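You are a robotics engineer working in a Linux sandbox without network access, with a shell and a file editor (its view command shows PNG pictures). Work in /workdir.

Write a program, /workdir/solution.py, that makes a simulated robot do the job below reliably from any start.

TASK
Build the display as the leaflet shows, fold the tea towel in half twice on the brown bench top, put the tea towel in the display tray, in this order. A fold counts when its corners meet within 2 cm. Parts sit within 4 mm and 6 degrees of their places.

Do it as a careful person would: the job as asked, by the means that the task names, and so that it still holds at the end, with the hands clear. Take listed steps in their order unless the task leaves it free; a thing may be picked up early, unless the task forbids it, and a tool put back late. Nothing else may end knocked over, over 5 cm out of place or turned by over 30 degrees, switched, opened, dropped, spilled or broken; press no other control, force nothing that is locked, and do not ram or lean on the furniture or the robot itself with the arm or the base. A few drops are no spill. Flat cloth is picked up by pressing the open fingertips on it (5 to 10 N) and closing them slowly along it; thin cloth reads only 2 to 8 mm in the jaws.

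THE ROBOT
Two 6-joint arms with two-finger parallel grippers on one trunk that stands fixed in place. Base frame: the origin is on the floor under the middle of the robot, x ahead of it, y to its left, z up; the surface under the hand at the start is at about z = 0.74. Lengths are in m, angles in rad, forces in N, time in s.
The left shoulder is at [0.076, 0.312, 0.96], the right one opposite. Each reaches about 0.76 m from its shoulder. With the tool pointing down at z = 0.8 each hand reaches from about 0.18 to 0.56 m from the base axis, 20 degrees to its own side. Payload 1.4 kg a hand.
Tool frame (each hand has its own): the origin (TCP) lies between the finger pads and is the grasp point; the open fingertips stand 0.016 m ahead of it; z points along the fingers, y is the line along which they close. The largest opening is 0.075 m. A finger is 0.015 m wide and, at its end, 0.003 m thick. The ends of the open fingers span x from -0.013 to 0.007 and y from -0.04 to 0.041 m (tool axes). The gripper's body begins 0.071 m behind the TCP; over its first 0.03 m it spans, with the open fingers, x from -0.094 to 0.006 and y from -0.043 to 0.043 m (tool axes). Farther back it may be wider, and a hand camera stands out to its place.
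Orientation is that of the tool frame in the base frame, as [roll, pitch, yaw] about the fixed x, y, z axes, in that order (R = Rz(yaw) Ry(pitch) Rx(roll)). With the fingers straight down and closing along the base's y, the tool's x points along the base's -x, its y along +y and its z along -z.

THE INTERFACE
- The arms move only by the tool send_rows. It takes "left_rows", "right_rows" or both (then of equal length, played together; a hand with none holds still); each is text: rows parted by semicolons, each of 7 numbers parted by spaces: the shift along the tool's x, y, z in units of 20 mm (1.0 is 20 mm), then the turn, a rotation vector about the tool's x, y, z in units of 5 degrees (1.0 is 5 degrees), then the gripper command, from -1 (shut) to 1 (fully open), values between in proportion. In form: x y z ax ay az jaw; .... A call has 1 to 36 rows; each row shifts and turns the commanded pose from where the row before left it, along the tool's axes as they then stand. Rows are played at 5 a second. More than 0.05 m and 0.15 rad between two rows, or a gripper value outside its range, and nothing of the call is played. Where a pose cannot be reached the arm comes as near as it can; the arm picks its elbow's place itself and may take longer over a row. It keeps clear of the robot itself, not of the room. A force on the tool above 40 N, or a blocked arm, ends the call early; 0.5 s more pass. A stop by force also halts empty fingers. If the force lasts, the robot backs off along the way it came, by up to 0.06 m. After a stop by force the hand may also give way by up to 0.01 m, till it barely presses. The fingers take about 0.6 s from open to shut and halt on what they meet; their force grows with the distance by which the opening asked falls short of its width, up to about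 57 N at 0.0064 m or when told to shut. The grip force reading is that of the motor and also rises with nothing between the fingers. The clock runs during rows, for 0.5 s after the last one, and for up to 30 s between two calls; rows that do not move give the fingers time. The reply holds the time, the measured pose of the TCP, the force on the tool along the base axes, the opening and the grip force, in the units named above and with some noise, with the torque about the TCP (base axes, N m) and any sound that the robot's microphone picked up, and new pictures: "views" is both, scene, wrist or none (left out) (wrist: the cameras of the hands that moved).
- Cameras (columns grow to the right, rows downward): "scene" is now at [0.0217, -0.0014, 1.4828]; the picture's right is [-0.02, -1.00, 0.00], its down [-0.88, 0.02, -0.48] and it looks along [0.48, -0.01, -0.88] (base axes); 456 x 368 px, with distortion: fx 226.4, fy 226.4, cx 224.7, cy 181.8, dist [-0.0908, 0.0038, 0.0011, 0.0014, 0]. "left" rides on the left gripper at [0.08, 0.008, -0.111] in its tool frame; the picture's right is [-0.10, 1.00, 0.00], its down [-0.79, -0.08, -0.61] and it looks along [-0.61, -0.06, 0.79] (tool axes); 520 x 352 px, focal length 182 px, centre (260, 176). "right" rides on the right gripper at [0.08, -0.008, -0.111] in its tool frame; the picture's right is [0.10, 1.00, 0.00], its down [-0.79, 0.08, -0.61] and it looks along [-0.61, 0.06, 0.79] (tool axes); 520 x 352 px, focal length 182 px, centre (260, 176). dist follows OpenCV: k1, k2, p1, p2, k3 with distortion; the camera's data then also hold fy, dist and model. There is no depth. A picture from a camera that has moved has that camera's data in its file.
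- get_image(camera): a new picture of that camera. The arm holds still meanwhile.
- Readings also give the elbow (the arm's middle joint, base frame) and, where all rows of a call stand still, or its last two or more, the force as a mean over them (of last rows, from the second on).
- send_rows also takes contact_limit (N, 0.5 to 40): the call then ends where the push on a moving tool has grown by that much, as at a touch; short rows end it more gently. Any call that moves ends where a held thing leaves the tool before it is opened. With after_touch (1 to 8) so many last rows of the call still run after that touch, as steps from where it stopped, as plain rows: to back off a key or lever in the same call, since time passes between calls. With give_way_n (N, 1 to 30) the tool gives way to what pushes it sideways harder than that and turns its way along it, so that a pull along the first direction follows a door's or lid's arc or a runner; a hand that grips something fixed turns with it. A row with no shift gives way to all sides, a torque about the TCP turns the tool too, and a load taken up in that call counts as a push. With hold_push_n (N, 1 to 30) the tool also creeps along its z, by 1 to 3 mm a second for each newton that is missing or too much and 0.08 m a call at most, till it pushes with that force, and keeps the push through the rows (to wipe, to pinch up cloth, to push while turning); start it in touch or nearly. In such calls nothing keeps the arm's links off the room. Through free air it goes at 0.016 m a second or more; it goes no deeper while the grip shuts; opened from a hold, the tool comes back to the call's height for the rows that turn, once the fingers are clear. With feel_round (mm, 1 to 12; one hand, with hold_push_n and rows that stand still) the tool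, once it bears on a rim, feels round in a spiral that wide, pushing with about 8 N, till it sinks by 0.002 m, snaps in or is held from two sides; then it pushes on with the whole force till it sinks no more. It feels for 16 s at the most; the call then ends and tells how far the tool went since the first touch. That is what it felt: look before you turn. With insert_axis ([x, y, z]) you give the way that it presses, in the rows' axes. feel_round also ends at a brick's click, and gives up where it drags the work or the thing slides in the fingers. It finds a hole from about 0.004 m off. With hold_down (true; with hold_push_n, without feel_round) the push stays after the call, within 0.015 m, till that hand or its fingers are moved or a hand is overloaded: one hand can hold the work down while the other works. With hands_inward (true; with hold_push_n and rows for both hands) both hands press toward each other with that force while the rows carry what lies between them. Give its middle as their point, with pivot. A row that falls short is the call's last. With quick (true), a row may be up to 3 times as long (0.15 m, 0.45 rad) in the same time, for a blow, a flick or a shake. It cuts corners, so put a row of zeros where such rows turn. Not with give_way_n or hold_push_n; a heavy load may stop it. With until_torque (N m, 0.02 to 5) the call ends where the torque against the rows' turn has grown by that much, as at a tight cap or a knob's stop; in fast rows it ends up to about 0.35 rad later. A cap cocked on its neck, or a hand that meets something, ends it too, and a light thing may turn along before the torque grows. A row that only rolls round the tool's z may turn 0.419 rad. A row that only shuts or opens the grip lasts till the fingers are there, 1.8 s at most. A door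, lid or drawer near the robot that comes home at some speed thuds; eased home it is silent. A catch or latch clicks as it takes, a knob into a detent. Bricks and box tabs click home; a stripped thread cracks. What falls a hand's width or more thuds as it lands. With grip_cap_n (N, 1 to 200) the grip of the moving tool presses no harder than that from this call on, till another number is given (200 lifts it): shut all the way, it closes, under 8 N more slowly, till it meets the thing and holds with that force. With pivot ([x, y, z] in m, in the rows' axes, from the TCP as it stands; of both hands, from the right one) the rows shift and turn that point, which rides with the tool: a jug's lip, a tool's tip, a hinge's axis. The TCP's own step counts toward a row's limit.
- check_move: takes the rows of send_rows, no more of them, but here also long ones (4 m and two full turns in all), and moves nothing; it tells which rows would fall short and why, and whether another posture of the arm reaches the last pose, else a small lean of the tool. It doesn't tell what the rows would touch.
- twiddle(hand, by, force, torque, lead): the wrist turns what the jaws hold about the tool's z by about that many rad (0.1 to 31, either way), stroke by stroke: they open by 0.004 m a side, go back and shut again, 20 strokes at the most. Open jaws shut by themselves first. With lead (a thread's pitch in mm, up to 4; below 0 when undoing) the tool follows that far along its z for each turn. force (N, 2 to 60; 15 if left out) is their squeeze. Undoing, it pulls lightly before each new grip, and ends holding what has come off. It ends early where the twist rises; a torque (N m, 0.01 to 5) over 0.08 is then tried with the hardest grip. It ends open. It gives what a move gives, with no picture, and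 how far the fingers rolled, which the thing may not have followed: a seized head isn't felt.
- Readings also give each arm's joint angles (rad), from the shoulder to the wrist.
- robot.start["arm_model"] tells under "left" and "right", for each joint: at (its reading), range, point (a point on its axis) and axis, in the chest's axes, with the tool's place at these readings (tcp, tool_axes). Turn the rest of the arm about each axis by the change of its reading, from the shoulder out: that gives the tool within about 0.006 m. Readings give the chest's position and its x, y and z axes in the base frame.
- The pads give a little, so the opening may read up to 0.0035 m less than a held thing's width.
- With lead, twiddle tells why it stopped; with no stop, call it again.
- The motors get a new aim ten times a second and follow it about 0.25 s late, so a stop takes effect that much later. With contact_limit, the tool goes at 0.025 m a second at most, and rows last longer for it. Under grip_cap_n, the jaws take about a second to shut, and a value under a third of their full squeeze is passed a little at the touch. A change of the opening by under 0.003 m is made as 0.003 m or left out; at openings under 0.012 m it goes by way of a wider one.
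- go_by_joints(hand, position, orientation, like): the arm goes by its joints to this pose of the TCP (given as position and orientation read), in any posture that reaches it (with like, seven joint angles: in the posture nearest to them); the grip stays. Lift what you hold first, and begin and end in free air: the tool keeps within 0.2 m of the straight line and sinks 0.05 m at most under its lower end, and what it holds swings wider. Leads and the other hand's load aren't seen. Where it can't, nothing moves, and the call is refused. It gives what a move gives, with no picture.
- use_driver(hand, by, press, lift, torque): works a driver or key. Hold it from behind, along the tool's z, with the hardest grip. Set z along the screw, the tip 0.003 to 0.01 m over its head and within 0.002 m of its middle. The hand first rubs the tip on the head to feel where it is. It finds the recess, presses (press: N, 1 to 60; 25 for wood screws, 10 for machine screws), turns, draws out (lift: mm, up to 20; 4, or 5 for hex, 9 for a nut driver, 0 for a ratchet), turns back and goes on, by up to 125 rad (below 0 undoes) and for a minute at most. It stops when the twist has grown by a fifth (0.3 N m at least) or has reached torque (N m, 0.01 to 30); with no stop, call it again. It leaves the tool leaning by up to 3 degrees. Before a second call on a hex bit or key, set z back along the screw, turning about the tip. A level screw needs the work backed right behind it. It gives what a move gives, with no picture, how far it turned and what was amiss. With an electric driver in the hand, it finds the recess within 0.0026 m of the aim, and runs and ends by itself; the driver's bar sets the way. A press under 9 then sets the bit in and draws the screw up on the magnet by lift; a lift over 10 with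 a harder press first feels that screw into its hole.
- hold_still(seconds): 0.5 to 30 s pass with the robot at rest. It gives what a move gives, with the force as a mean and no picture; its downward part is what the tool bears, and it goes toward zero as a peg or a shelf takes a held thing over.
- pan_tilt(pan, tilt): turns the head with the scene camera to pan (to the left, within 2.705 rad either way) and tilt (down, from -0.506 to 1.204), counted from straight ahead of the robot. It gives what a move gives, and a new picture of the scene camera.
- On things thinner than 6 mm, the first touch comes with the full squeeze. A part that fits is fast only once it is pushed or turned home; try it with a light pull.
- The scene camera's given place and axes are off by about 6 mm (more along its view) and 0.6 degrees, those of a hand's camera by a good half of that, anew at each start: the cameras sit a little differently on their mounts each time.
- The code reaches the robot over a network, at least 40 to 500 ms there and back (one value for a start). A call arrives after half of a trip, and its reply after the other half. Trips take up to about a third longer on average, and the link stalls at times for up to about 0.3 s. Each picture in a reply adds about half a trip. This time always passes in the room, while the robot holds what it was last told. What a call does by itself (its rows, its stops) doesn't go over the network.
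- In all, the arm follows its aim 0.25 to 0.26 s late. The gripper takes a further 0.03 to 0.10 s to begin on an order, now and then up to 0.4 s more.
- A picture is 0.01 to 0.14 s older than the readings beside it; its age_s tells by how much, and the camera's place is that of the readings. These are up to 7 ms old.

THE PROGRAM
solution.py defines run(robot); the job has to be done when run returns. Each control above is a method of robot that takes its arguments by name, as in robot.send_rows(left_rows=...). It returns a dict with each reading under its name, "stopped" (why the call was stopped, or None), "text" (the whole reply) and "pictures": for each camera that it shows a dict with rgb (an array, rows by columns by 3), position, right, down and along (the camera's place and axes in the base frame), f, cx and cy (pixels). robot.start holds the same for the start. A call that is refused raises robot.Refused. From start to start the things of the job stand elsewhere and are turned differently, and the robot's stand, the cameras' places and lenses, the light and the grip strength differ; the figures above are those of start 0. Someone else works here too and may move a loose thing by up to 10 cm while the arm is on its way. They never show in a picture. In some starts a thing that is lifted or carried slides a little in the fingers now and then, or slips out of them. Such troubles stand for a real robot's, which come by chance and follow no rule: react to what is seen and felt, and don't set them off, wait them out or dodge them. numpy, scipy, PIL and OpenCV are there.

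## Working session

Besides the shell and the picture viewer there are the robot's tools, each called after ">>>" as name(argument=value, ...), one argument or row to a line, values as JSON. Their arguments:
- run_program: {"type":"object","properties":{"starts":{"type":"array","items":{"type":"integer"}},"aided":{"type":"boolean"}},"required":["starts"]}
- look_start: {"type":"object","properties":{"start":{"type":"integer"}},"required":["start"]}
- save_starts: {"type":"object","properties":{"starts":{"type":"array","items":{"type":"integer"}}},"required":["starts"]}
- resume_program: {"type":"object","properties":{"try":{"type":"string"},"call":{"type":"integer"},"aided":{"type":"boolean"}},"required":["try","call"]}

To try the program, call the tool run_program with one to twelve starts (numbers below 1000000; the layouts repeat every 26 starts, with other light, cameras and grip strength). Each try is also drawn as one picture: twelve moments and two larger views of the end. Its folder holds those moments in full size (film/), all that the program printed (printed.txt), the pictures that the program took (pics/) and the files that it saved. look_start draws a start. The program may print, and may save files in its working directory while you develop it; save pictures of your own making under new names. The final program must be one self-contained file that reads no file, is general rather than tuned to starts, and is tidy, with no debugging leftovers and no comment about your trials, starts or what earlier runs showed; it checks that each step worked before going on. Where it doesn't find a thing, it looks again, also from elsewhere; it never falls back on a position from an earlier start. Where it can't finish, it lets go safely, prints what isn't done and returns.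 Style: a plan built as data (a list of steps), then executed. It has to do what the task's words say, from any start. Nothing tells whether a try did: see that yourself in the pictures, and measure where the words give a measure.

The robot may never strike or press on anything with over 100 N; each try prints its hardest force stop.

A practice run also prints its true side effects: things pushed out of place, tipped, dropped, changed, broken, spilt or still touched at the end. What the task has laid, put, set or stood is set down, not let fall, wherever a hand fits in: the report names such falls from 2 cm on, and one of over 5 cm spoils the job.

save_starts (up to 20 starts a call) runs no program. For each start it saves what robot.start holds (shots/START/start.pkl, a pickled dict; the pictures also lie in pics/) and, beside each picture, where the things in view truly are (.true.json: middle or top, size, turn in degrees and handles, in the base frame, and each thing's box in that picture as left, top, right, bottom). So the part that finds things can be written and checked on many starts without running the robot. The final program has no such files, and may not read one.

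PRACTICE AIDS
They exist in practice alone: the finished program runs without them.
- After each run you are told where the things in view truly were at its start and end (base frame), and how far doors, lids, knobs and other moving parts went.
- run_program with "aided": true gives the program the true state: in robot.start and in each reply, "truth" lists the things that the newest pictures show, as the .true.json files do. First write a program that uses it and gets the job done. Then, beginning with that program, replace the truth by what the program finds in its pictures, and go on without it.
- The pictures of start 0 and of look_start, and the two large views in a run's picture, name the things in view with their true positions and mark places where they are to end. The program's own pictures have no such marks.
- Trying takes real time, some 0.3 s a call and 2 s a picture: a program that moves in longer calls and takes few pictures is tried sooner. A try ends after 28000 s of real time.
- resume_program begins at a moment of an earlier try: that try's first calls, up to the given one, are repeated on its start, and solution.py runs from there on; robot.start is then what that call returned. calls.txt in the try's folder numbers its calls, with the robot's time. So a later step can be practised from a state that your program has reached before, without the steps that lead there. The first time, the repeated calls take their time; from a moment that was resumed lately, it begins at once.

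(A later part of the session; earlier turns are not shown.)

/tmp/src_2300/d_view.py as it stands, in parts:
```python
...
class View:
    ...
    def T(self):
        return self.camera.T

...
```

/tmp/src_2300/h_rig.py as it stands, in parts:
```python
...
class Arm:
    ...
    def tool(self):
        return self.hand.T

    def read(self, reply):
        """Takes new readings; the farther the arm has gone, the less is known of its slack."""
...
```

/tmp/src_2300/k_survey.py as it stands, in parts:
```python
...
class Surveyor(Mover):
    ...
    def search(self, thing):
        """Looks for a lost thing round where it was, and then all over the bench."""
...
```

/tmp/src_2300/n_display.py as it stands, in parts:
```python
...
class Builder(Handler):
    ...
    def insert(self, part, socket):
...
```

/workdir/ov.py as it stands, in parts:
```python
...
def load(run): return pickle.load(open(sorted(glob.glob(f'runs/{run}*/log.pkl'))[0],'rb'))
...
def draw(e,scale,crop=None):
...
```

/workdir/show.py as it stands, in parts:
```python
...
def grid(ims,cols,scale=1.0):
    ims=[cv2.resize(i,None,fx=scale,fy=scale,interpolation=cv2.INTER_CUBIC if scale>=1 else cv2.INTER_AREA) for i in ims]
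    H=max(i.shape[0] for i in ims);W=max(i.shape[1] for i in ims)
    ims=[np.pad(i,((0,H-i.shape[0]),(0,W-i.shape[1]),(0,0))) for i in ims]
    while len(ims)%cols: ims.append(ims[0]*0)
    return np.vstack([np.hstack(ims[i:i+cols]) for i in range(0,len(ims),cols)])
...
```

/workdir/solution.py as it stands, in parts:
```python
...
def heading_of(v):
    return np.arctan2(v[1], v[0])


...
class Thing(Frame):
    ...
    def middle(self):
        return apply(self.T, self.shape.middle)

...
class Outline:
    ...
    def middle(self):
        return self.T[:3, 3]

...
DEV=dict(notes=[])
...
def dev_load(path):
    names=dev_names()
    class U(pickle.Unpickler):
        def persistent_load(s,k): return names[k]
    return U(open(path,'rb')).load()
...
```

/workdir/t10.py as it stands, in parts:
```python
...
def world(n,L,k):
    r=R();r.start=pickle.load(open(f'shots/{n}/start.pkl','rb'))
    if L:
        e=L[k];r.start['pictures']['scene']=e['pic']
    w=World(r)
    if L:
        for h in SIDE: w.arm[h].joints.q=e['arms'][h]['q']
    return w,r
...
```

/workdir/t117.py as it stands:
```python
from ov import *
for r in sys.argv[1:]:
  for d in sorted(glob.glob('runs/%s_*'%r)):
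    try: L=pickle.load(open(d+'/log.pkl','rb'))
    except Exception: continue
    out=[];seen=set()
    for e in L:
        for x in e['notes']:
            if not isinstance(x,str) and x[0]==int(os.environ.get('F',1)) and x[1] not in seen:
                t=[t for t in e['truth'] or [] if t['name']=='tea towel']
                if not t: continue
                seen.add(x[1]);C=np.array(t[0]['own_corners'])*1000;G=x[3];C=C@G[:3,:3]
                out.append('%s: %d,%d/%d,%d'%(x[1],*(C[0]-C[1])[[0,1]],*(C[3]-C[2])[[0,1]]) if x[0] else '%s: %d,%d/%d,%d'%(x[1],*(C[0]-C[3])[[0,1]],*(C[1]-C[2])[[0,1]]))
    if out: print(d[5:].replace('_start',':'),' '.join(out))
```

```bash
cd /workdir && F=0 python3 t117.py 049 045 | cut -c1-150; python3 t121.py 04[3-8] 05[2-8] 060 | grep -o '^[0-9:]* F1 *-\?[0-9]*,-\?[0-9]* -\?[0-9]*,-\?[0-9]*' | awk '{printf "%s %s %s; ",$1,$3,$4} END {print ""}'
```

```text
049:156 shut: -400,67/-407,66 2: -4,-1/-26,7 4: -6,0/3,-1 open: -3,0/5,-1
049:158 shut: -408,14/-411,13 2: -6,3/-36,2 4: -7,-2/1,-2 open: -3,-3/3,-2
049:161 shut: -407,53/-393,51 2: -42,-5/-25,12 4: -3,-5/11,14 open: 1,-4/22,6
049:166 shut: -400,72/-407,73 2: -5,0/-38,1 4: -7,2/1,1 open: -7,2/3,1
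049:168 shut: -401,78/-405,79 2: -2,-1/-11,2 4: -5,-2/-1,-2 open: -3,-2/0,-2
049:175 shut: -406,61/-406,61 2: -3,3/-34,0 4: -7,-2/5,-1 open: -3,-2/8,-1
049:183 shut: -375,48/-410,48 2: -7,3/-28,1 4: -5,1/-38,1 open: -3,1/1,-3
049:186 shut: -398,63/-410,63 2: -2,-2/-30,-2 4: -3,-3/1,-3 open: -2,-3/5,-3
049:189 shut: -377,57/-413,56 2: -6,7/-9,2 4: -11,6/5,4 open: -5,5/5,4
049:196 shut: -400,82/-405,82 2: -1,-3/-40,0 4: -9,-3/4,-4 open: -7,-3/5,-3
049:202 shut: -401,64/-406,65 2: -5,-1/-37,3 4: -13,0/4,1 open: -6,0/5,2
049:207 shut: -325,52/-398,56 2: -21,65/1,66 4: 99,58/-2,73 open: 104,75/-3,74
045:156 down: -414,73/-441,70 shut: -400,74/-404,74 2: -2,-1/-41,2 4: -6,0/-4,-1 6: -6,0/-2,0 open: -6,0/-2,0
045:158 down: -440,15/-453,11 shut: -407,18/-411,18 2: -5,1/-36,-1 4: -17,-1/-13,-4 6: -8,-3/-4,-4 open: -8,-3/-4,-4
045:161 down: -435,58/-450,55 shut: -403,56/-410,56 2: -11,3/-42,0 4: -11,3/-34,-3 6: -4,0/-34,-3 open: -4,0/-34,-3
045:164 down: -433,46/-449,43 shut: -404,49/-408,50 2: -2,1/-38,-1 4: -5,-1/-5,-3 6: -4,-2/-3,-2 open: -4,-2/-3,-2
045:168 down: -437,64/-449,60 shut: -403,66/-406,66 2: -3,-1/-24,0 4: -5,0/-36,-1 6: -2,0/-35,-4 open: -2,0/-35,-4
045:175 down: -438,65/-448,62 shut: -406,63/-406,63 2: -7,1/-27,0 4: -10,0/-8,-3 6: -10,-2/-3,-4 open: -10,-2/-3,-4
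045:183 down: -443,32/-447,29 shut: -411,36/-411,35 2: -3,-6/-38,-3 4: -8,-3/-33,-5 6: -7,-3/-32,-6 open: -6,-3/-32,-6
045:186 down: -433,59/-448,56 shut: -402,63/-407,63 2: -11,0/-30,-3 4: -10,3/-34,-6 6: -7,-3/-33,-6 open: -7,-3/-33,-6
045:189 down: -385,57/-440,57 shut: -366,62/-409,62 2: -7,1/-29,0 4: -18,-1/-2,-3 6: -8,-1/-2,-3 open: -8,-1/-2,-3
045:196 down: -429,69/-447,65 shut: -400,69/-405,69 2: -7,3/-33,-3 4: -9,-2/-34,-3 6: -5,-2/-33,-6 open: -5,-2/-33,-6
045:202 down: -410,60/-449,57 shut: -397,64/-408,64 2: -1,-2/-29,-1 4: -8,-2/-3,-4 6: -7,-2/-1,-3 open: -7,-2/-1,-3
045:204 down: -375,56/-446,52 shut: -373,58/-407,57 2: -6,0/-43,-3 4: -21,-5/0,-7 6: -13,-5/1,-5 open: -12,-5/1,-5
044:104 -13,-9 5,-7; 044:106 10,0 6,3; 044:109 7,-2 38,4; 044:112 8,1 32,2; 044:116 5,4 -2,4; 044:123 -9,-9 35,-6; 044:131 -10,-22 23,-23; 044:134 4,2 3,2; 044:137 4,-1 6,-2; 044:139 5,-3 5,-3; 044:144 5,2 3,2; 044:150 6,-3 3,-2; 045:156 6,0 2,0; 045:158 8,3 4,4; 045:161 4,0 34,3; 045:164 4,2 3,2; 045:168 2,0 35,4; 045:175 10,2 3,4; 045:183 6,3 31,6; 045:186 7,3 33,6; 045:189 8,1 2,3; 045:196 5,2 33,6; 045:202 7,2 1,3; 045:204 12,5 -1,5; 046:156 4,-1 3,0; 046:158 5,3 1,2; 046:161 6,1 4,3; 046:164 8,1 2,1; 046:168 9,6 0,6; 046:175 5,2 1,3; 046:183 2,0 36,2; 046:186 7,-3 5,1; 046:189 6,3 -3,4; 046:196 3,-1 2,0; 046:202 2,-19 25,-18; 046:204 10,0 1,0; 048:156 1,0 -3,2; 048:158 1,14 -21,12; 048:161 0,5 -20,-6; 048:166 9,0 -3,1; 048:168 1,2 -4,1; 048:175 4,-2 -3,-2; 048:183 6,-2 5,0; 048:186 3,2 -4,2; 048:189 6,2 -2,2; 048:196 2,2 -2,4; 048:202 3,12 -23,12; 048:207 4,3 -3,3; 052:263 4,-2 4,-1; 052:268 5,-1 4,-1; 052:272 -2,22 -48,9; 052:279 7,4 -5,4; 052:292 4,-2 -2,-3; 052:296 -1,-1 -4,-1; 052:308 2,12 -20,9; 052:311 1,1 -4,2; 053:156 4,0 -4,2; 053:158 2,1 -4,1; 053:161 -1,20 -37,15; 053:166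 5,-1 -1,0; 053:168 5,1 2,1; 053:175 0,-1 -5,-2; 053:183 -1,-2 2,0; 053:186 4,-3 -2,-2; 053:189 3,0 -6,1; 053:196 4,0 -3,0; 053:202 5,6 -17,7; 053:207 0,1 -2,0; 054:161 3,2 1,3; 055:156 7,3 -5,4; 055:158 2,12 -21,10; 055:161 -3,0 -15,-1; 055:166 7,4 -2,5; 055:168 -2,2 1,1; 055:175 0,1 -3,0; 055:183 -3,2 -3,1; 055:186 0,2 -6,1; 055:189 -2,0 -4,0; 055:196 7,4 0,6; 055:202 7,-1 5,-1; 055:207 -1,0 2,0; 056:156 4,1 1,1; 056:158 1,12 -20,12; 056:161 0,6 -19,6; 056:166 8,-2 -3,-1; 056:168 -1,5 -14,5; 056:175 2,-3 2,-1; 056:183 -4,11 -24,11; 056:186 1,0 -4,0; 056:189 0,-3 3,-5; 056:196 7,1 -5,1; 056:202 3,0 -1,0; 056:207 -29,-47 90,157; 057:156 -1,-6 -7,-6; 057:159 1,-3 -1,-3; 057:161 3,-8 4,-7; 057:166 1,-5 5,-4; 057:168 2,-4 4,-4; 057:175 1,-5 -1,-5; 057:183 -1,-7 -2,-7; 057:186 -2,-4 3,-4; 057:189 -2,-4 -2,-6; 057:196 -1,-6 -2,-7; 057:202 -3,-8 -2,-9; 057:207 -116,-93 9,-89; 058:156 -2,7 -17,7; 058:161 -4,4 -21,5; 058:166 2,-6 4,-5; 058:168 62,-22 3,-4; 058:175 1,11 -24,9; 058:183 -2,-1 0,0; 058:186 -2,-5 5,-5; 058:189 -3,-3 3,-4; 058:196 0,6 -16,5; 058:202 -1,-4 2,-4; 058:207 -2,-3 -1,-2; 060:156 4,-6 8,-5; 060:159 1,-4 5,-6; 060:161 1,-11 9,-10; 060:166 1,-5 0,-4; 060:168 0,-8 4,-8; 060:175 1,-4 -2,-5; 060:183 25,24 -34,25; 060:186 0,-4 3,-4; 060:189 2,-5 -2,-5; 060:196 1,-4 -2,-4; 060:202 2,-5 1,-6; 060:207 0,-6 1,-6; 
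```

```bash
cd /workdir && python3 - <<'E'
import sys;sys.path.insert(0,'/workdir')
import os;os.chdir('/workdir');os.environ['RAW']='1'
from ov import *
import re
ims=[]
for r in ('049_start161','049_start158','049_start166'):
    L=load(r);t=open('runs/%s/printed.txt'%r).read()
    b=int(re.search(r'(\d+) F1',t).group(1))
    S=[e for e in L if e['n']<=b and e['cam']=='left'][-7:]
    print([(e['n'],[x[1] for x in e['notes'] if not isinstance(x,str)]) for e in S])
    ims+=[draw(e,1.3,(130,50,390,270)) for e in S[1:6]]
cv2.imwrite('v/a.png',grid(ims,5,1))
E
grep -h -o "^.*F1 W[0-9]*" runs/049_start1{61,58,66}/printed.txt
```

```text
[(112, []), (115, []), (118, []), (125, ['shut']), (130, [2]), (134, [4]), (139, ['open'])]
[(100, []), (103, []), (106, []), (113, ['shut']), (118, [2]), (122, [4]), (127, ['open'])]
[(84, []), (87, []), (90, []), (97, ['shut']), (102, [2]), (106, [4]), (111, ['open'])]
 a -14 -2 s2,-2/2,-2 s6,-6/6,-5 s8,-11/8,-8 w 4.4 5.6 L0.6 s95  144 F1 W23
 a -14 -1 s5,-3/4,-2 s7,-6/5,-5 s10,-8/8,-7 w 2.4 3.1 L0.3 s125  132 F1 W6
 a -15 -8 s2,-2/3,-2 s5,-5/5,-5 s8,-7/8,-8 w 2.5 2.2 L0.3 s125  116 F1 W7
```

View /workdir/v/a.png

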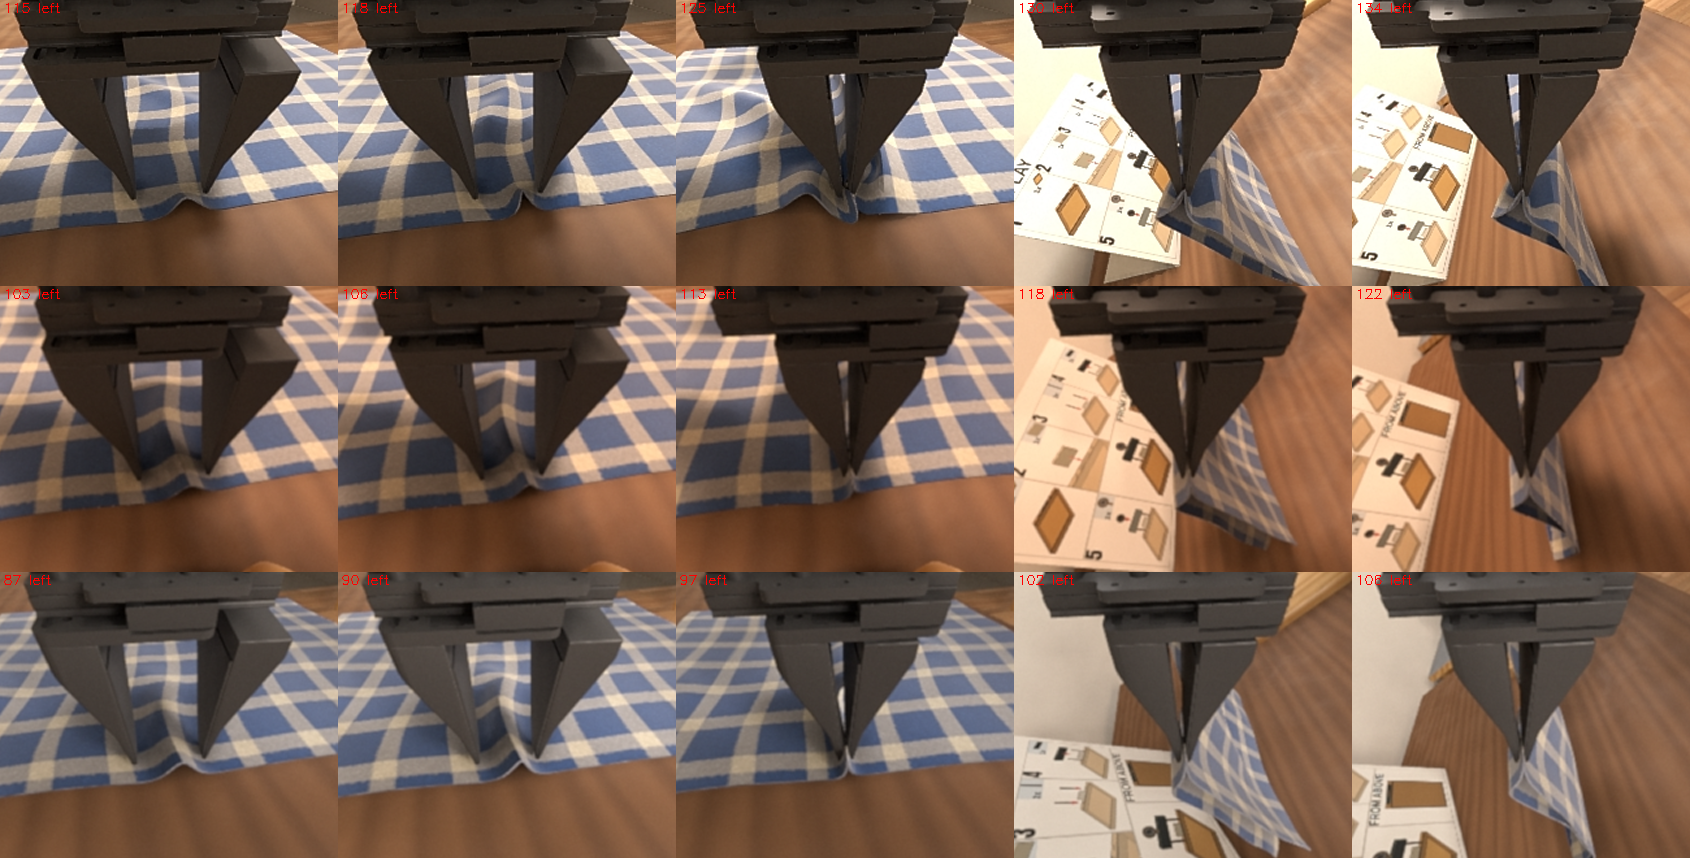

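```bash
cd /workdir && cat > t122.py <<'E'
import sys,glob,re,pickle,numpy as np
rows=[]
for r in sys.argv[1:]:
    for d in sorted(glob.glob('runs/%s_*'%r)):
        t=open(d+'/printed.txt').read()
        m=re.search(r'^(.*) w ([\d.]+) ([\d.]+) L([\d.]+) s(\d+) +(\d+) F1 W(\d+) (-?\d+),(-?\d+) (-?\d+),(-?\d+) t(\d+)',t,re.M)
        if not m: continue
        pre=m.group(1);T=re.findall(r'T(-?\d+,-?\d+)',pre);a=re.findall(r' a((?: -?\d+)+)',pre);s=re.findall(r' s(\S+)',pre)
        j=int(m.group(10))-int(m.group(8))
        try:
            L=pickle.load(open(d+'/log.pkl','rb'));n=int(m.group(6))
            e=[e for e in L if e['n']<n and e['cam']=='left' and 0.045<e['tools']['left'][1]<0.06 and e['tools']['left'][0][2,3]<0.765][-1]
            T0=e['tools']['left'][0];pos='x%.2f y%.2f z(%.2f,%.2f)'%(*T0[:2,3],*T0[:2,2])
            C=np.array([t for t in e['truth'] if t['name']=='tea towel'][0]['own_corners']);pos+=' len %.0f %.0f top%.0f'%(*(1000*np.linalg.norm(C[[1,0]]-C[[2,3]],axis=1)),1000*[t for t in e['truth'] if t['name']=='tea towel'][0]['top_z']-740)
        except Exception as x: pos=''
        rows.append((j<-14,d[5:].replace('_start',':'),'%s,%s %s,%s'%m.group(8,9,10,11),'w',m.group(2),m.group(3),'L'+m.group(4),'s'+m.group(5),'T',T[-1:] ,'a',a[-1] if a else '',pos))
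for r in sorted(rows,key=lambda r:-r[0]): print(*[str(x).replace("'","") for x in r[1:]]) if r[0] or len(sys.argv)<4 else 0
print(sum(r[0] for r in rows),len(rows))
E
python3 t122.py 048 049 05[1-8] 060 061; python3 t122.py 058 060 | tail -19
```

```text
049:161 -1,4 -22,-6 w 4.4 5.6 L0.6 s95 T [] a  -14 -2 x0.49 y0.12 z(-0.03,-0.15) len 450 446 top9
052:272 -2,22 -48,9 w 2.4 2.4 L0.6 s125 T [] a  -22 -5 x0.45 y0.16 z(-0.12,-0.61) len 450 444 top10
052:308 2,12 -20,9 w 2.3 2.0 L0.3 s95 T [] a  -15 -8 x0.37 y0.16 z(-0.03,-0.15) len 426 390 top10
055:158 2,12 -21,10 w 6.1 3.1 L0.3 s125 T [] a  -23 -5 x0.46 y0.11 z(-0.01,-0.00) len 454 443 top5
056:158 1,12 -20,12 w 2.4 2.4 L0.3 s125 T [] a  -23 -3 x0.48 y0.09 z(-0.04,-0.15) len 455 433 top6
056:161 0,6 -19,6 w 2.6 2.2 L0.3 s125 T [] a  -22 -3 x0.48 y0.12 z(-0.05,-0.15) len 450 415 top13
056:183 -4,11 -24,11 w 2.2 4.6 L0.6 s125 T [] a  -13 -4 x0.52 y0.14 z(-0.12,-0.27) len 447 383 top12
058:156 -2,7 -17,7 w 2.4 2.4 L0.6 s125 T [60,4014] a  -2 -1 x0.42 y0.15 z(-0.07,-0.45) len 423 392 top9
058:161 -4,4 -21,5 w 7.4 2.2 L0.6 s125 T [60,4014] a  -3 -1 x0.42 y0.14 z(-0.05,-0.44) len 422 399 top10
058:168 62,-22 3,-4 w 2.2 2.2 L0.3 s125 T [60,4014] a  -5 5 x0.42 y0.13 z(-0.03,-0.16) len 437 450 top15
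058:175 1,11 -24,9 w 2.2 2.2 L0.6 s125 T [60,4014] a  -2 -3 x0.44 y0.16 z(-0.06,-0.30) len 447 415 top7
058:196 0,6 -16,5 w 5.7 2.7 L0.6 s125 T [60,4014] a  -3 -2 x0.45 y0.15 z(-0.07,-0.44) len 451 423 top9
060:183 25,24 -34,25 w 2.2 6.2 L0.6 s125 T [60,24] a  -2 2 x0.45 y0.14 z(-0.03,-0.30) len 404 398 top8
061:156 -2,7 -19,6 w 7.3 2.1 L0.6 s125 T [60,40] a  -2 -3 x0.42 y0.15 z(-0.08,-0.44) len 435 386 top8
14 101
060:183 25,24 -34,25 w 2.2 6.2 L0.6 s125 T [60,24] a  -2 2 x0.45 y0.14 z(-0.03,-0.30) len 404 398 top8
058:166 2,-6 4,-5 w 2.5 2.2 L0.3 s125 T [60,4014] a  3 -4 x0.41 y0.14 z(-0.04,-0.16) len 452 443 top10
058:183 -2,-1 0,0 w 7.0 2.2 L0.6 s125 T [60,2414] a  -3 -2 x0.45 y0.14 z(-0.04,-0.30) len 405 379 top10
058:186 -2,-5 5,-5 w 1.8 2.2 L0.6 s125 T [60,4014] a  -2 -5 x0.44 y0.14 z(-0.05,-0.30) len 452 422 top8
058:189 -3,-3 3,-4 w 2.0 2.2 L0.3 s125 T [60,4014] a  0 -2 x0.40 y0.14 z(-0.04,-0.16) len 415 378 top6
058:202 -1,-4 2,-4 w 2.0 2.4 L0.3 s125 T [60,4014] a  1 -4 x0.41 y0.15 z(-0.05,-0.15) len 429 375 top9
058:207 -2,-3 -1,-2 w 2.0 2.3 L0.6 s125 T [-60,-4014] a  -6 -2 x0.50 y0.14 z(-0.03,-0.15) len 449 428 top9
060:156 4,-6 8,-5 w 2.1 3.8 L0.6 s125 T [60,40] a  -2 -3 x0.42 y0.15 z(-0.07,-0.44) len 429 382 top10
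060:159 1,-4 5,-6 w 2.4 2.4 L0.3 s65 T [-60,-40] a  -3 -2 x0.38 y0.14 z(-0.01,-0.01) len 445 403 top10
060:161 1,-11 9,-10 w 7.0 5.6 L0.6 s125 T [60,40] a  -1 -1 x0.42 y0.13 z(-0.05,-0.43) len 435 407 top17
060:166 1,-5 0,-4 w 2.2 2.2 L0.3 s125 T [60,40] a  1 -4 x0.40 y0.14 z(-0.00,-0.01) len 455 435 top5
060:168 0,-8 4,-8 w 7.2 6.8 L0.3 s125 T [60,40] a  -6 1 x0.42 y0.14 z(-0.03,-0.15) len 451 448 top12
060:175 1,-4 -2,-5 w 2.2 2.2 L0.6 s125 T [60,40] a  -2 -2 x0.43 y0.16 z(-0.06,-0.29) len 444 409 top10
060:186 0,-4 3,-4 w 1.8 2.7 L0.6 s125 T [60,40] a  -1 -5 x0.42 y0.15 z(-0.05,-0.30) len 434 392 top9
060:189 2,-5 -2,-5 w 4.6 2.6 L0.3 s125 T [60,40] a  2 -2 x0.40 y0.14 z(-0.03,-0.16) len 415 384 top9
060:196 1,-4 -2,-4 w 2.1 2.3 L0.6 s125 T [60,40] a  -3 -1 x0.44 y0.14 z(-0.09,-0.43) len 452 405 top8
060:202 2,-5 1,-6 w 2.4 2.4 L0.3 s125 T [60,40] a  2 -3 x0.41 y0.15 z(-0.03,-0.16) len 425 375 top9
060:207 0,-6 1,-6 w 2.3 2.3 L0.6 s125 T [-60,-40] a  -5 -3 x0.49 y0.15 z(-0.02,-0.16) len 448 428 top10
6 23
```

```bash
cd /workdir && cat > t123.py <<'E'
import sys,glob,re,pickle,numpy as np
rows=[]
for r in sys.argv[1:]:
    for d in sorted(glob.glob('runs/%s_*'%r)):
        t=open(d+'/printed.txt').read()
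        m=re.search(r'^(.*) w ([\d.]+) ([\d.]+) L([\d.]+) s(\d+) +(\d+) F2 W(\d+)((?: -?\d+,-?\d+)+) t(\d+)',t,re.M)
        if not m: continue
        L=pickle.load(open(d+'/log.pkl','rb'));n=int(m.group(6));pos=''
        for s in ('left','right'):
            e=[e for e in L if e['n']<n and e['cam']==s and 0.045<e['tools'][s][1]<0.06 and e['tools'][s][0][2,3]<0.77][-1]
            T0=e['tools'][s][0];pos+=' x%.2f z(%.2f,%.2f)'%(T0[0,3],*T0[:2,2])
            if s=='left': k=T0[1,2]
        v=np.array([[int(x) for x in p.split(',')] for p in m.group(8).split()],float)
        rows.append((k,d[5:].replace('_start',':'),pos,'W'+m.group(7),'dx %.0f dy %.0f'%tuple((v[2]+v[3])/2),'ret %.0f,%.0f'%(v[0,0],v[1,0]),'w',m.group(2),m.group(3),'L'+m.group(4),'s'+m.group(5),'t'+m.group(9)))
for r in sorted(rows): print(*r[1:])
E
python3 t123.py 049 051 053 061
```

```text
061:161  x0.42 z(0.06,-0.54) x0.45 z(-0.05,0.42) W12 dx -3 dy -5 ret -7,-5 w 7.8 3.7 L0.8 s125 t40
051:265  x0.42 z(0.06,-0.53) x0.44 z(-0.05,0.43) W32 dx 16 dy -2 ret -6,-24 w 2.2 2.5 L0.8 s125 t30
051:260  x0.42 z(0.09,-0.53) x0.45 z(-0.07,0.42) W17 dx -2 dy -2 ret -15,-2 w 5.6 2.7 L0.8 s125 t44
051:311  x0.41 z(0.05,-0.43) x0.43 z(-0.03,0.29) W18 dx -2 dy -4 ret -15,-1 w 2.0 2.4 L0.8 s125 t36
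051:279  x0.42 z(0.04,-0.43) x0.44 z(-0.04,0.29) W15 dx -2 dy -4 ret -12,-1 w 2.1 2.4 L0.8 s125 t31
051:287  x0.42 z(0.04,-0.43) x0.44 z(-0.04,0.43) W19 dx -2 dy -10 ret -11,-1 w 1.9 3.0 L0.8 s125 t49
061:175  x0.42 z(0.07,-0.43) x0.45 z(-0.05,0.28) W36 dx -10 dy 4 ret -30,-6 w 1.9 2.2 L0.8 s125 t42
061:168  x0.42 z(0.04,-0.43) x0.44 z(-0.04,0.43) W22 dx -2 dy -8 ret -19,-16 w 6.8 5.4 L0.8 s125 t29
061:186  x0.41 z(0.05,-0.29) x0.45 z(-0.06,0.29) W22 dx 8 dy 2 ret -10,-14 w 3.9 2.9 L0.8 s125 t40
061:156  x0.42 z(0.05,-0.29) x0.45 z(-0.05,0.29) W19 dx -2 dy 1 ret -8,3 w 7.0 3.5 L0.8 s125 t39
061:183  x0.42 z(0.03,-0.29) x0.44 z(-0.05,0.42) W41 dx -38 dy 0 ret -5,0 w 2.2 5.4 L0.8 s125 t34
061:189  x0.39 z(0.03,-0.29) x0.42 z(-0.04,0.29) W11 dx 2 dy 4 ret -6,-3 w 2.2 2.9 L0.8 s125 t37
061:196  x0.41 z(0.05,-0.28) x0.45 z(-0.09,0.42) W26 dx 4 dy 8 ret -13,4 w 2.9 2.7 L0.8 s125 t36
049:158  x0.39 z(0.01,-0.16) x0.41 z(-0.06,0.42) W19 dx -6 dy -4 ret -17,-1 w 2.0 3.1 L0.6 s125 t40
049:166  x0.36 z(0.03,-0.16) x0.40 z(-0.09,0.42) W22 dx -6 dy -6 ret -21,-4 w 2.0 2.8 L0.6 s125 t29
049:156  x0.42 z(0.02,-0.16) x0.45 z(-0.06,0.42) W20 dx -6 dy -8 ret -15,-3 w 2.1 6.6 L0.6 s125 t28
049:175  x0.42 z(0.01,-0.15) x0.45 z(-0.08,0.42) W18 dx -5 dy -2 ret -16,0 w 2.1 2.2 L0.6 s125 t39
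049:168  x0.41 z(0.02,-0.15) x0.45 z(-0.08,0.42) W20 dx -8 dy -2 ret -19,0 w 2.2 2.2 L0.6 s125 t37
049:161  x0.42 z(0.02,-0.15) x0.45 z(-0.07,0.42) W30 dx -10 dy -5 ret -19,7 w 2.2 2.2 L0.6 s125 t34
061:207  x0.41 z(0.01,-0.15) x0.44 z(-0.06,0.43) W18 dx -2 dy 8 ret -13,-4 w 5.9 2.6 L0.8 s125 t36
049:183  x0.42 z(0.02,-0.15) x0.44 z(-0.06,0.43) W17 dx -6 dy -8 ret -11,-2 w 5.1 5.9 L0.6 s125 t27
051:268  x0.36 z(0.01,-0.15) x0.39 z(-0.06,0.43) W11 dx -0 dy -2 ret -7,-8 w 2.0 5.9 L0.8 s95 t29
049:186  x0.42 z(0.01,-0.15) x0.45 z(-0.07,0.42) W37 dx 6 dy 4 ret -11,19 w 8.3 3.3 L0.6 s125 t42
049:196  x0.42 z(0.02,-0.15) x0.45 z(-0.06,0.43) W25 dx -8 dy -5 ret -21,1 w 2.1 3.4 L0.6 s125 t31
049:189  x0.39 z(0.02,-0.15) x0.42 z(-0.07,0.42) W17 dx -5 dy -6 ret -12,-4 w 2.2 3.1 L0.6 s125 t23
051:272  x0.41 z(0.01,-0.15) x0.44 z(-0.06,0.42) W10 dx -0 dy -3 ret -8,-1 w 2.0 7.8 L0.8 s125 t23
051:296  x0.37 z(0.01,-0.15) x0.39 z(-0.07,0.54) W22 dx 4 dy -6 ret -12,-5 w 2.3 2.3 L0.8 s125 t41
049:202  x0.42 z(0.02,-0.15) x0.45 z(-0.07,0.43) W23 dx -6 dy -4 ret -23,-3 w 2.2 5.4 L0.6 s125 t31
061:162  x0.35 z(0.04,-0.15) x0.40 z(-0.12,0.41) W20 dx -8 dy -3 ret -14,-3 w 2.1 2.3 L0.6 s125 t36
061:202  x0.38 z(-0.01,-0.01) x0.43 z(-0.12,0.53) W18 dx 5 dy 4 ret 2,-4 w 2.0 2.6 L0.8 s125 t48
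```

```bash
cd /workdir && cat > t124.py <<'E'
import sys,glob,re,pickle,numpy as np,types
for r in sys.argv[1:]:
    for d in sorted(glob.glob('runs/%s_*'%r)):
        t=open(d+'/printed.txt').read();m=re.search(r'13:(\d+) +a((?: -?\d+)+)',t)
        if not m: continue
        M=types.ModuleType('solution');sys.modules['solution']=M;exec(open(d+'/solution.py').read(),M.__dict__);M.DEV['spy']=None
        job,_=M.dev_load(d+'/state_%s.pkl'%m.group(1));E=job.world.towel
        L=pickle.load(open(d+'/log.pkl','rb'));e=[e for e in L if e['n']>int(m.group(1))][0]
        V=e['towel'];C=np.array([t for t in e['truth'] if t['name']=='tea towel'][0]['own_corners'])
        ax=E.T[:3,0]*np.sign(E.T[0,0]);ay=np.cross([0,0,1],ax)
        marks=np.array(m.group(2).split(),float);far=C[np.argsort(-C@ax)[:2]]
        print(d[5:],'vision-exp x%.0f y%.0f'%tuple(1000*(V.mean(0)-E.middle)@np.c_[ax,ay]),'stripe-exp %.0f'%(1000*(V.mean(0)-E.middle)@ax-marks.mean()),'far',(1000*((far-E.middle)@ax-0.2305)).round(),'marks',marks,re.search(r'F1 W\d+',t+'F1 W0').group(0))
E
python3 t124.py 058 060 061
```

```text
058_start156 vision-exp x-1 y-2 stripe-exp -3 far [ 17. -16.] marks [-5.  1.  5.  5.  1.] F1 W19
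058_start161 vision-exp x8 y-13 stripe-exp 9 far [24.  0.] marks [-8. -1.  3.  3. -1.] F1 W22
058_start166 vision-exp x-0 y6 stripe-exp -0 far [ 28. -19.] marks [-7. -0.  3.  3. -0.] F1 W8
058_start168 vision-exp x-15 y-9 stripe-exp 4 far [ 14. -51.] marks [-11.  -8. -18. -24. -33.] F1 W65
058_start175 vision-exp x-3 y5 stripe-exp -2 far [ 20. -16.] marks [-7. -0.  4.  3. -3.] F1 W26
058_start183 vision-exp x2 y-7 stripe-exp 1 far [18. -4.] marks [-6.  1.  5.  5.  2.] F1 W5
058_start186 vision-exp x1 y-8 stripe-exp 1 far [ 19. -14.] marks [-4.  1.  3.  2. -2.] F1 W9
058_start189 vision-exp x-2 y-2 stripe-exp -1 far [ 21. -21.] marks [-5.  0.  3.  1. -4.] F1 W7
058_start196 vision-exp x6 y-6 stripe-exp 6 far [27. -6.] marks [-6. -0.  3.  3. -1.] F1 W17
058_start202 vision-exp x-3 y5 stripe-exp -3 far [ 20. -21.] marks [-9. -2.  3.  3.  1.] F1 W7
058_start207 vision-exp x-2 y-1 stripe-exp -4 far [ 10. -10.] marks [-2.  3.  5.  4. -0.] F1 W6
060_start156 vision-exp x-3 y1 stripe-exp -4 far [ 17. -21.] marks [-4.  2.  5.  4.  0.] F1 W10
060_start159 vision-exp x1 y-3 stripe-exp 2 far [24. -7.] marks [-11.  -3.   2.   3.   1.] F1 W9
060_start161 vision-exp x-1 y-14 stripe-exp 8 far [ 22. -24.] marks [  2.   4. -12. -16. -24.] F1 W14
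060_start166 vision-exp x-3 y5 stripe-exp -2 far [ 23. -21.] marks [-8. -1.  3.  3.  1.] F1 W7
060_start168 vision-exp x-5 y-3 stripe-exp 1 far [ 17. -21.] marks [ -5.  -1.  -4.  -7. -12.] F1 W10
060_start175 vision-exp x-3 y6 stripe-exp -3 far [ 19. -15.] marks [-4.  1.  3.  2. -3.] F1 W8
060_start183 vision-exp x8 y-10 stripe-exp 7 far [17.  7.] marks [-9. -1.  5.  6.  5.] F1 W42
060_start186 vision-exp x2 y-3 stripe-exp 1 far [ 22. -17.] marks [-7. -1.  4.  4.  1.] F1 W7
060_start189 vision-exp x1 y-3 stripe-exp 2 far [ 21. -14.] marks [-5. -0.  3.  2. -3.] F1 W8
060_start196 vision-exp x-1 y-7 stripe-exp -0 far [ 26. -22.] marks [-4.  1.  3.  1. -4.] F1 W7
060_start202 vision-exp x-4 y4 stripe-exp -3 far [ 20. -24.] marks [-5.  0.  3.  2. -3.] F1 W7
060_start207 vision-exp x-5 y2 stripe-exp -7 far [  3. -14.] marks [-1.  4.  5.  3. -2.] F1 W9
061_start156 vision-exp x-1 y2 stripe-exp -3 far [ 19. -21.] marks [-4.  2.  5.  4. -0.] F1 W20
061_start159 vision-exp x-118 y6 stripe-exp -140 far [ -79. -157.] marks [37. 34. 25. 16.  2.] F1 W112
061_start161 vision-exp x3 y-12 stripe-exp 5 far [21. -6.] marks [-7. -0.  1.  0. -4.] F1 W7
061_start162 vision-exp x-55 y-14 stripe-exp -53 far [-40. -54.] marks [-11.  -3.   2.   2.  -1.] F1 W8
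061_start168 vision-exp x-3 y-2 stripe-exp 3 far [ 18. -17.] marks [ -6.  -2.  -4.  -6. -11.] F1 W10
061_start175 vision-exp x-2 y7 stripe-exp -2 far [ 21. -15.] marks [-6. -0.  4.  3. -3.] F1 W10
061_start183 vision-exp x6 y-9 stripe-exp 7 far [19.  2.] marks [-9. -3.  1.  3.  1.] F1 W7
061_start186 vision-exp x1 y-1 stripe-exp 0 far [ 20. -15.] marks [-5.  1.  4.  3. -1.] F1 W10
061_start189 vision-exp x-36 y-11 stripe-exp -33 far [-15. -50.] marks [-6. -0.  0. -1. -7.] F1 W8
061_start196 vision-exp x-4 y-9 stripe-exp -3 far [ 29. -40.] marks [-6.  0.  3.  2. -1.] F1 W19
061_start202 vision-exp x1 y5 stripe-exp 1 far [ 22. -13.] marks [-5.  1.  3.  1. -3.] F1 W9
061_start207 vision-exp x-5 y4 stripe-exp -5 far [ 15. -17.] marks [-4. -1.  4.  4.  0.] F1 W6
```

```bash
cd /workdir && sed -n 63,76p runs/061_start159/texts.txt | cut -c1-330; python3 - <<'E'
import sys,glob,re,pickle,numpy as np,types
np.set_printoptions(precision=3,suppress=True,linewidth=200)
for d in ('runs/060_start159','runs/061_start159','runs/061_start162','runs/060_start189','runs/061_start189'):
    t=open(d+'/printed.txt').read();m=re.search(r'12:(\d+) 13:(\d+)',t)
    M=types.ModuleType('solution');sys.modules['solution']=M;exec(open(d+'/solution.py').read(),M.__dict__);M.DEV['spy']=None
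    job,_=M.dev_load(d+'/state_%s.pkl'%m.group(2));E=job.world.towel
    L=pickle.load(open(d+'/log.pkl','rb'));es=[e for e in L if int(m.group(1))<e['n']<int(m.group(2))]
    print(d,'goal',E.middle[:2],np.degrees(M.heading_of(E.T[:3,0])).round(),'front',job.world.front,'start',es[0]['towel'].mean(0)[:2],'hover',[es[-1]['tools'][s][0][:2,3] for s in ('left','right')],'end',[a.tool[:2,3] for a in job.arm.values()])
E
grep -n "def track" -A32 src/h_rig.py
```

```text
63 send_rows time_s: 133.4 | left_contact_force: [2.1, 2.6, 1.4] | left_mean force: [1.9, 1.64, 1.9] | left_gripper_width: 0.0 | right_contact_force: [2.2, -1.7, 2.2] | right_mean force: [1.72, -2.01, 2.15] | right_gripper_width: 0.0 | left joints allow a turn about the tool's z of: [1.92, -2.269] | right joints allow a turn abo
64 send_rows time_s: 139.9 | left_contact_force: [-5.1, 4.9, 0.1] | left_gripper_width: 0.0 | right_contact_force: [2.1, -1.0, 2.5] | right_gripper_width: 0.0 | left joints allow a turn about the tool's z of: [1.047, -0.175]
65 send_rows time_s: 148.2 | left_contact_force: [-5.2, 4.8, 0.3] | left_gripper_width: 0.0 | right_contact_force: [-1.8, -0.5, -3.1] | right_gripper_width: 0.0 | right joints allow a turn about the tool's z of: [1.92, -2.269]
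66 send_rows time_s: 150.1 | left_contact_force: [-5.3, 4.8, 0.3] | left_gripper_width: 0.0 | right_contact_force: [0.3, 0.6, -1.9] | right_gripper_width: 0.0 | right joints allow a turn about the tool's z of: [1.92, -1.92]
67 get_image taken
68 send_rows time_s: 152.0 | left_contact_force: [-3.3, 3.6, 0.8] | left_gripper_width: 0.0 | right_contact_force: [-0.3, 0.9, 1.5] | right_gripper_width: 0.0 | left joints allow a turn about the tool's z of: [1.047, -0.524] | right joints allow a turn about the tool's z of: [1.92, -1.396]
69 send_rows time_s: 153.3 | left_contact_force: [-2.9, 2.7, -0.8] | left_gripper_width: 0.0 | right_contact_force: [-0.4, 0.3, -2.1] | right_gripper_width: 0.0 | left joints allow a turn about the tool's z of: [1.047, -0.349] | right joints allow a turn about the tool's z of: [1.92, -1.571]
70 send_rows time_s: 154.4 | left_contact_force: [2.2, -1.2, -0.8] | left_gripper_width: 0.0 | right_contact_force: [0.9, 2.3, -1.1] | right_gripper_width: 0.0 | left joints allow a turn about the tool's z of: [1.047, -0.524] | right joints allow a turn about the tool's z of: [1.92, -1.571]
71 send_rows time_s: 155.5 | left_contact_force: [-2.7, 2.4, -0.6] | left_gripper_width: 0.0 | right_contact_force: [-1.8, -2.0, -0.2] | right_gripper_width: 0.0 | left joints allow a turn about the tool's z of: [1.047, -0.524] | right joints allow a turn about the tool's z of: [1.92, -1.571]
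72 send_rows time_s: 157.0 | left_contact_force: [-4.7, 4.2, 1.6] | left_gripper_width: 0.0 | right_contact_force: [-0.4, 0.0, 2.1] | right_gripper_width: 0.0 | left joints allow a turn about the tool's z of: [1.047, -0.349] | right joints allow a turn about the tool's z of: [0.349, -1.396]
73 send_rows time_s: 164.1 | left_contact_force: [4.3, 0.3, 4.9] | left_mean force: [3.96, 0.0, 5.56] | left_gripper_width: 0.0 | right_contact_force: [0.6, -0.8, 2.7] | right_mean force: [-0.02, -1.01, 2.86] | right_gripper_width: 0.0 | left joints allow a turn about the tool's z of: [2.269, -1.396] | right joints allow a turn 
74 send_rows time_s: 166.2 | left_contact_force: [-0.7, -0.9, -2.3] | left_gripper_width: 0.0 | right_contact_force: [-0.8, -0.2, -2.3] | right_gripper_width: 0.0 | left joints allow a turn about the tool's z of: [2.793, -1.396] | right joints allow a turn about the tool's z of: [3.84, -0.175]
75 send_rows time_s: 172.0 | left_contact_force: [2.0, 1.6, 1.7] | left_gripper_width: 0.0 | right_contact_force: [-0.1, -0.3, -2.6] | right_gripper_width: 0.0 | left joints allow a turn about the tool's z of: [1.92, -2.269]
76 send_rows time_s: 179.9 | left_contact_force: [2.2, 1.2, 1.3] | left_gripper_width: 0.0 | right_contact_force: [2.3, -1.7, 2.5] | right_gripper_width: 0.0 | right joints allow a turn about the tool's z of: [2.094, -1.92]
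runs/060_start159 goal [0.325 0.009] 180.0 front 0.18834170854271348 start [0.372 0.017] hover [array([0.494, 0.11 ]), array([ 0.257, -0.09 ])] end [array([0.251, 0.123]), array([ 0.429, -0.106])]
runs/061_start159 goal [0.416 0.   ] 180.0 front 0.18834170854271348 start [0.371 0.018] hover [array([0.491, 0.112]), array([ 0.256, -0.087])] end [array([0.244, 0.125]), array([ 0.428, -0.105])]
runs/061_start162 goal [0.422 0.   ] 180.0 front 0.19437185929648237 start [ 0.41  -0.097] hover [array([ 0.522, -0.002]), array([ 0.29 , -0.201])] end [array([0.284, 0.082]), array([ 0.475, -0.111])]
runs/060_start189 goal [ 0.409 -0.009] 180.0 front 0.23959798994974868 start [0.445 0.063] hover [array([0.553, 0.176]), array([ 0.333, -0.046])] end [array([0.287, 0.089]), array([ 0.509, -0.135])]
runs/061_start189 goal [0.442 0.   ] 180.0 front 0.23959798994974868 start [0.445 0.063] hover [array([0.555, 0.174]), array([ 0.329, -0.045])] end [array([0.284, 0.092]), array([ 0.509, -0.139])]
198:    def track(self, paths, jaws=None, free=True):
199-        """Moves the arms through lists of joint angles; `free` says that they touch nothing."""
200-        aims = {side: self.arm[side].aims_for(qs) for side, qs in paths.items()}
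201-        done = self.play({side: a + a[-1:] for side, a in aims.items()}, jaws)
202-        if done and free:
203-            for side in paths:
204-                self.arm[side].learn()
205-        return done
206-
207-    def follow(self, paths, **options):
208-        """Moves the tools through lists of poses."""
209-        return self.track({side: [self.arm[side].need(T) for T in poses] for side, poses in paths.items()}, **options)
210-
211-    def move(self, side, T, stride=0.02, turn=0.1, **options):
212-        return self.follow({side: line(self.arm[side].tool, T, stride, turn)}, **options)
213-
214-    def settle(self, goals, within=0.001, tries=4):
215-        """Corrects small misses of the tools in free air."""
216-        for _ in range(tries):
217-            off = {side: [T] for side, T in goals.items() if np.dot(gap(self.arm[side].tool, T), (1, 0.06)) > within}
218-            if not off:
219-                return
220-            self.follow(off)
221-
222-    def work_jaws(self, widths, rest=3):
223-        """Takes the jaws through lists of widths while the arms hold still."""
224-        return self.play({side: [self.arm[side].aim] * (len(steps) + rest) for side, steps in widths.items()},
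225-                         {side: [jaw_for(width) for width in steps] for side, steps in widths.items()})
226-
227-    def set_jaws(self, widths, rows=1, rest=3):
228-        return self.work_jaws({side: np.linspace((self.arm[side].jaw + 1) * OPENING / 2, width, rows + 1)[1:]
229-                               for side, width in widths.items()}, rest)
```

```bash
cd /workdir && grep -n "def slide_path" -A28 src/*.py | cut -d- -f3- | cut -c1-170; grep -n "def plan_turn" -A30 /tmp/src_2300/o_towel.py | cut -c1-170
```

```text
src/c_solid.py:72:def slide_path(start, goal, corners, outlines, margin):
    """Poses that slide a body with these corners toward a goal, swerving round others as seen from above."""
    ways, path, shift = np.array([rz(angle)[0] for angle in np.radians(np.arange(0, 360, 3))]), [start], np.zeros(3)
    for k, T in enumerate(line(start, goal, 0.012, 0.06) + [goal] * 20):
        shift *= max(0, 1 - 0.007 / (np.linalg.norm(shift) + 1e-9))
        for outline in outlines * 2:
            needs = (outline @ ways.T).max(0) - ((apply(T, corners) + shift) @ ways.T).min(0) + min(margin, 0.005 * k)
            shift += ways[needs.argmin()] * max(0, needs.min())
        if sum(gap(path[-1], shifted(T, shift))) > 0.003:
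            path.append(shifted(T, shift))
    return path


FINGER = [slabs((-0.005, 0.005, 0, 0.003, 0.016), (-0.052, 0.005, 0, 0.014, -0.034), (-0.052, 0.005, 0, 0.022, -0.066)),
          slabs((-0.052, -0.040, 0, 0.014, -0.034), (-0.094, -0.040, 0, 0.024, -0.052), (-0.094, 0.005, 0, 0.024, -0.069))]
FINGERS = {1: FINGER, -1: [Solid(s.corners * [1, -1, 1]) for s in FINGER]}
PALM = [slabs((-0.092, 0.002, -0.042, 0.042, -0.061), (-0.088, -0.004, -0.042, 0.042, -0.088)),
        slabs((-0.095, -0.060, -0.016, 0.016, -0.090), (-0.095, -0.060, -0.016, 0.016, -0.112)),
        rod([-0.044, 0, -0.088], [-0.044, 0, -0.200], 0.032, 10)]
LENS = {side: [rod([0.075, -0.008 * s, -0.105], [0.093, -0.008 * s, -0.128], 0.017, 6),
               rod([-0.02, 0, -0.125], [0.085, -0.008 * s, -0.118], 0.005, 4)] for side, s in SIDE.items()}
UPPER_ARM = rod([0, 0, -0.03], [0, 0, UPPER + 0.03], 0.05, 6)
FOREARM = rod([0, 0, -0.03], [0, 0, FORE + 0.03], 0.045, 6)
WRIST_MOTOR = slabs((-WRIST - 0.03, 0.032, -0.036, 0.036, 0.028), (-0.035, 0.032, -0.032, 0.032, 0.098))


def fingers(T, width):
    return [(s, T @ pose([0, sign * width / 2, 0])) for sign in FINGERS for s in FINGERS[sign]]

342:    def plan_turn(self, goal, spot, back=0):
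343-        towel, across = self.world.towel, pose(R=rz(heading_of(spot) - np.pi / 2))
344-        outlines = [thing.corners for thing in self.world.things if thing.known and not thing.parent]
345-        path = slide_path(towel.T, goal, Outline(pose(), towel.size).corners, outlines, 0.015 * self.care)
346-        if all(T[0, 3] - abs(T[0, :2] @ spot) > self.world.front + 0.02 for T in path):
347-            touches = self.touches([T @ across for T in path[:1] + path[::-4][::-1]], dict.fromkeys((1, -1), (np.hypot(*spot), 0.0)),
348-                                   np.radians(np.arange(0, 360, 45)), 0.0)
349-            return touches and (path + path[-2:-2 - back:-1], {side: across @ G for side, G in touches.items()})
350-
351-    def turn_towel(self, spot, way=None):
352-        """Slides the towel round under fingertips at a spot and the opposite one, till its long side points this way
353-        (degrees). The blue end of the flat towel goes to the near side, so that the light one comes to lie on top."""
354-        self.view_towel()
355-        towel, front = self.world.towel, self.world.front
356-        options, (a, b) = [], spot
357-        way = 180 * (self.world.stripes[0] > 0) if way is None else way
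358-        for yaw, x, y, back in product((-18, 0, 18), max(0.33, front + towel.size[0] / 2 - 0.08) + np.arange(6) * 0.025,
359-                                       np.arange(-2, 3) * 0.04, {PAR["over"] * (not self.folds), 0}):
360-            goal = pose([x, y, BENCH_Z], rz(np.radians(way + yaw)))
361-            goal = goal @ pose(R=rz(0.06 * back * np.sign((inv(towel.T) @ goal)[1, 0])))
362-            overhang = max(0, front - Outline(goal, towel.size).corners[:, 0].min())
363-            half = blend(towel.T, goal, 0.5)
364-            spot = max(((a, b), (-a, b)), key=lambda spot: abs(half[1, :2] @ spot))
365-            options.append((2 * overhang + gap(towel.T, goal) @ np.array([0.5, 0.05]) + 0.001 * abs(yaw) + 2 * abs(y) + 4 * max(0, x - 0.43)
366-                            - 0.1 * back, self.plan_turn, goal, spot, back))
367-        self.slide_towel(*self.best_of(options, "turn the towel")[-1])
368-
369-    def slide_towel(self, path, touches):
370-        self.hover({side: path[0] @ G for side, G in touches.items()}, 0.0)
371-        self.stroke(path, touches)
372-        self.world.towel = Outline(path[-1], self.world.towel.size)
```

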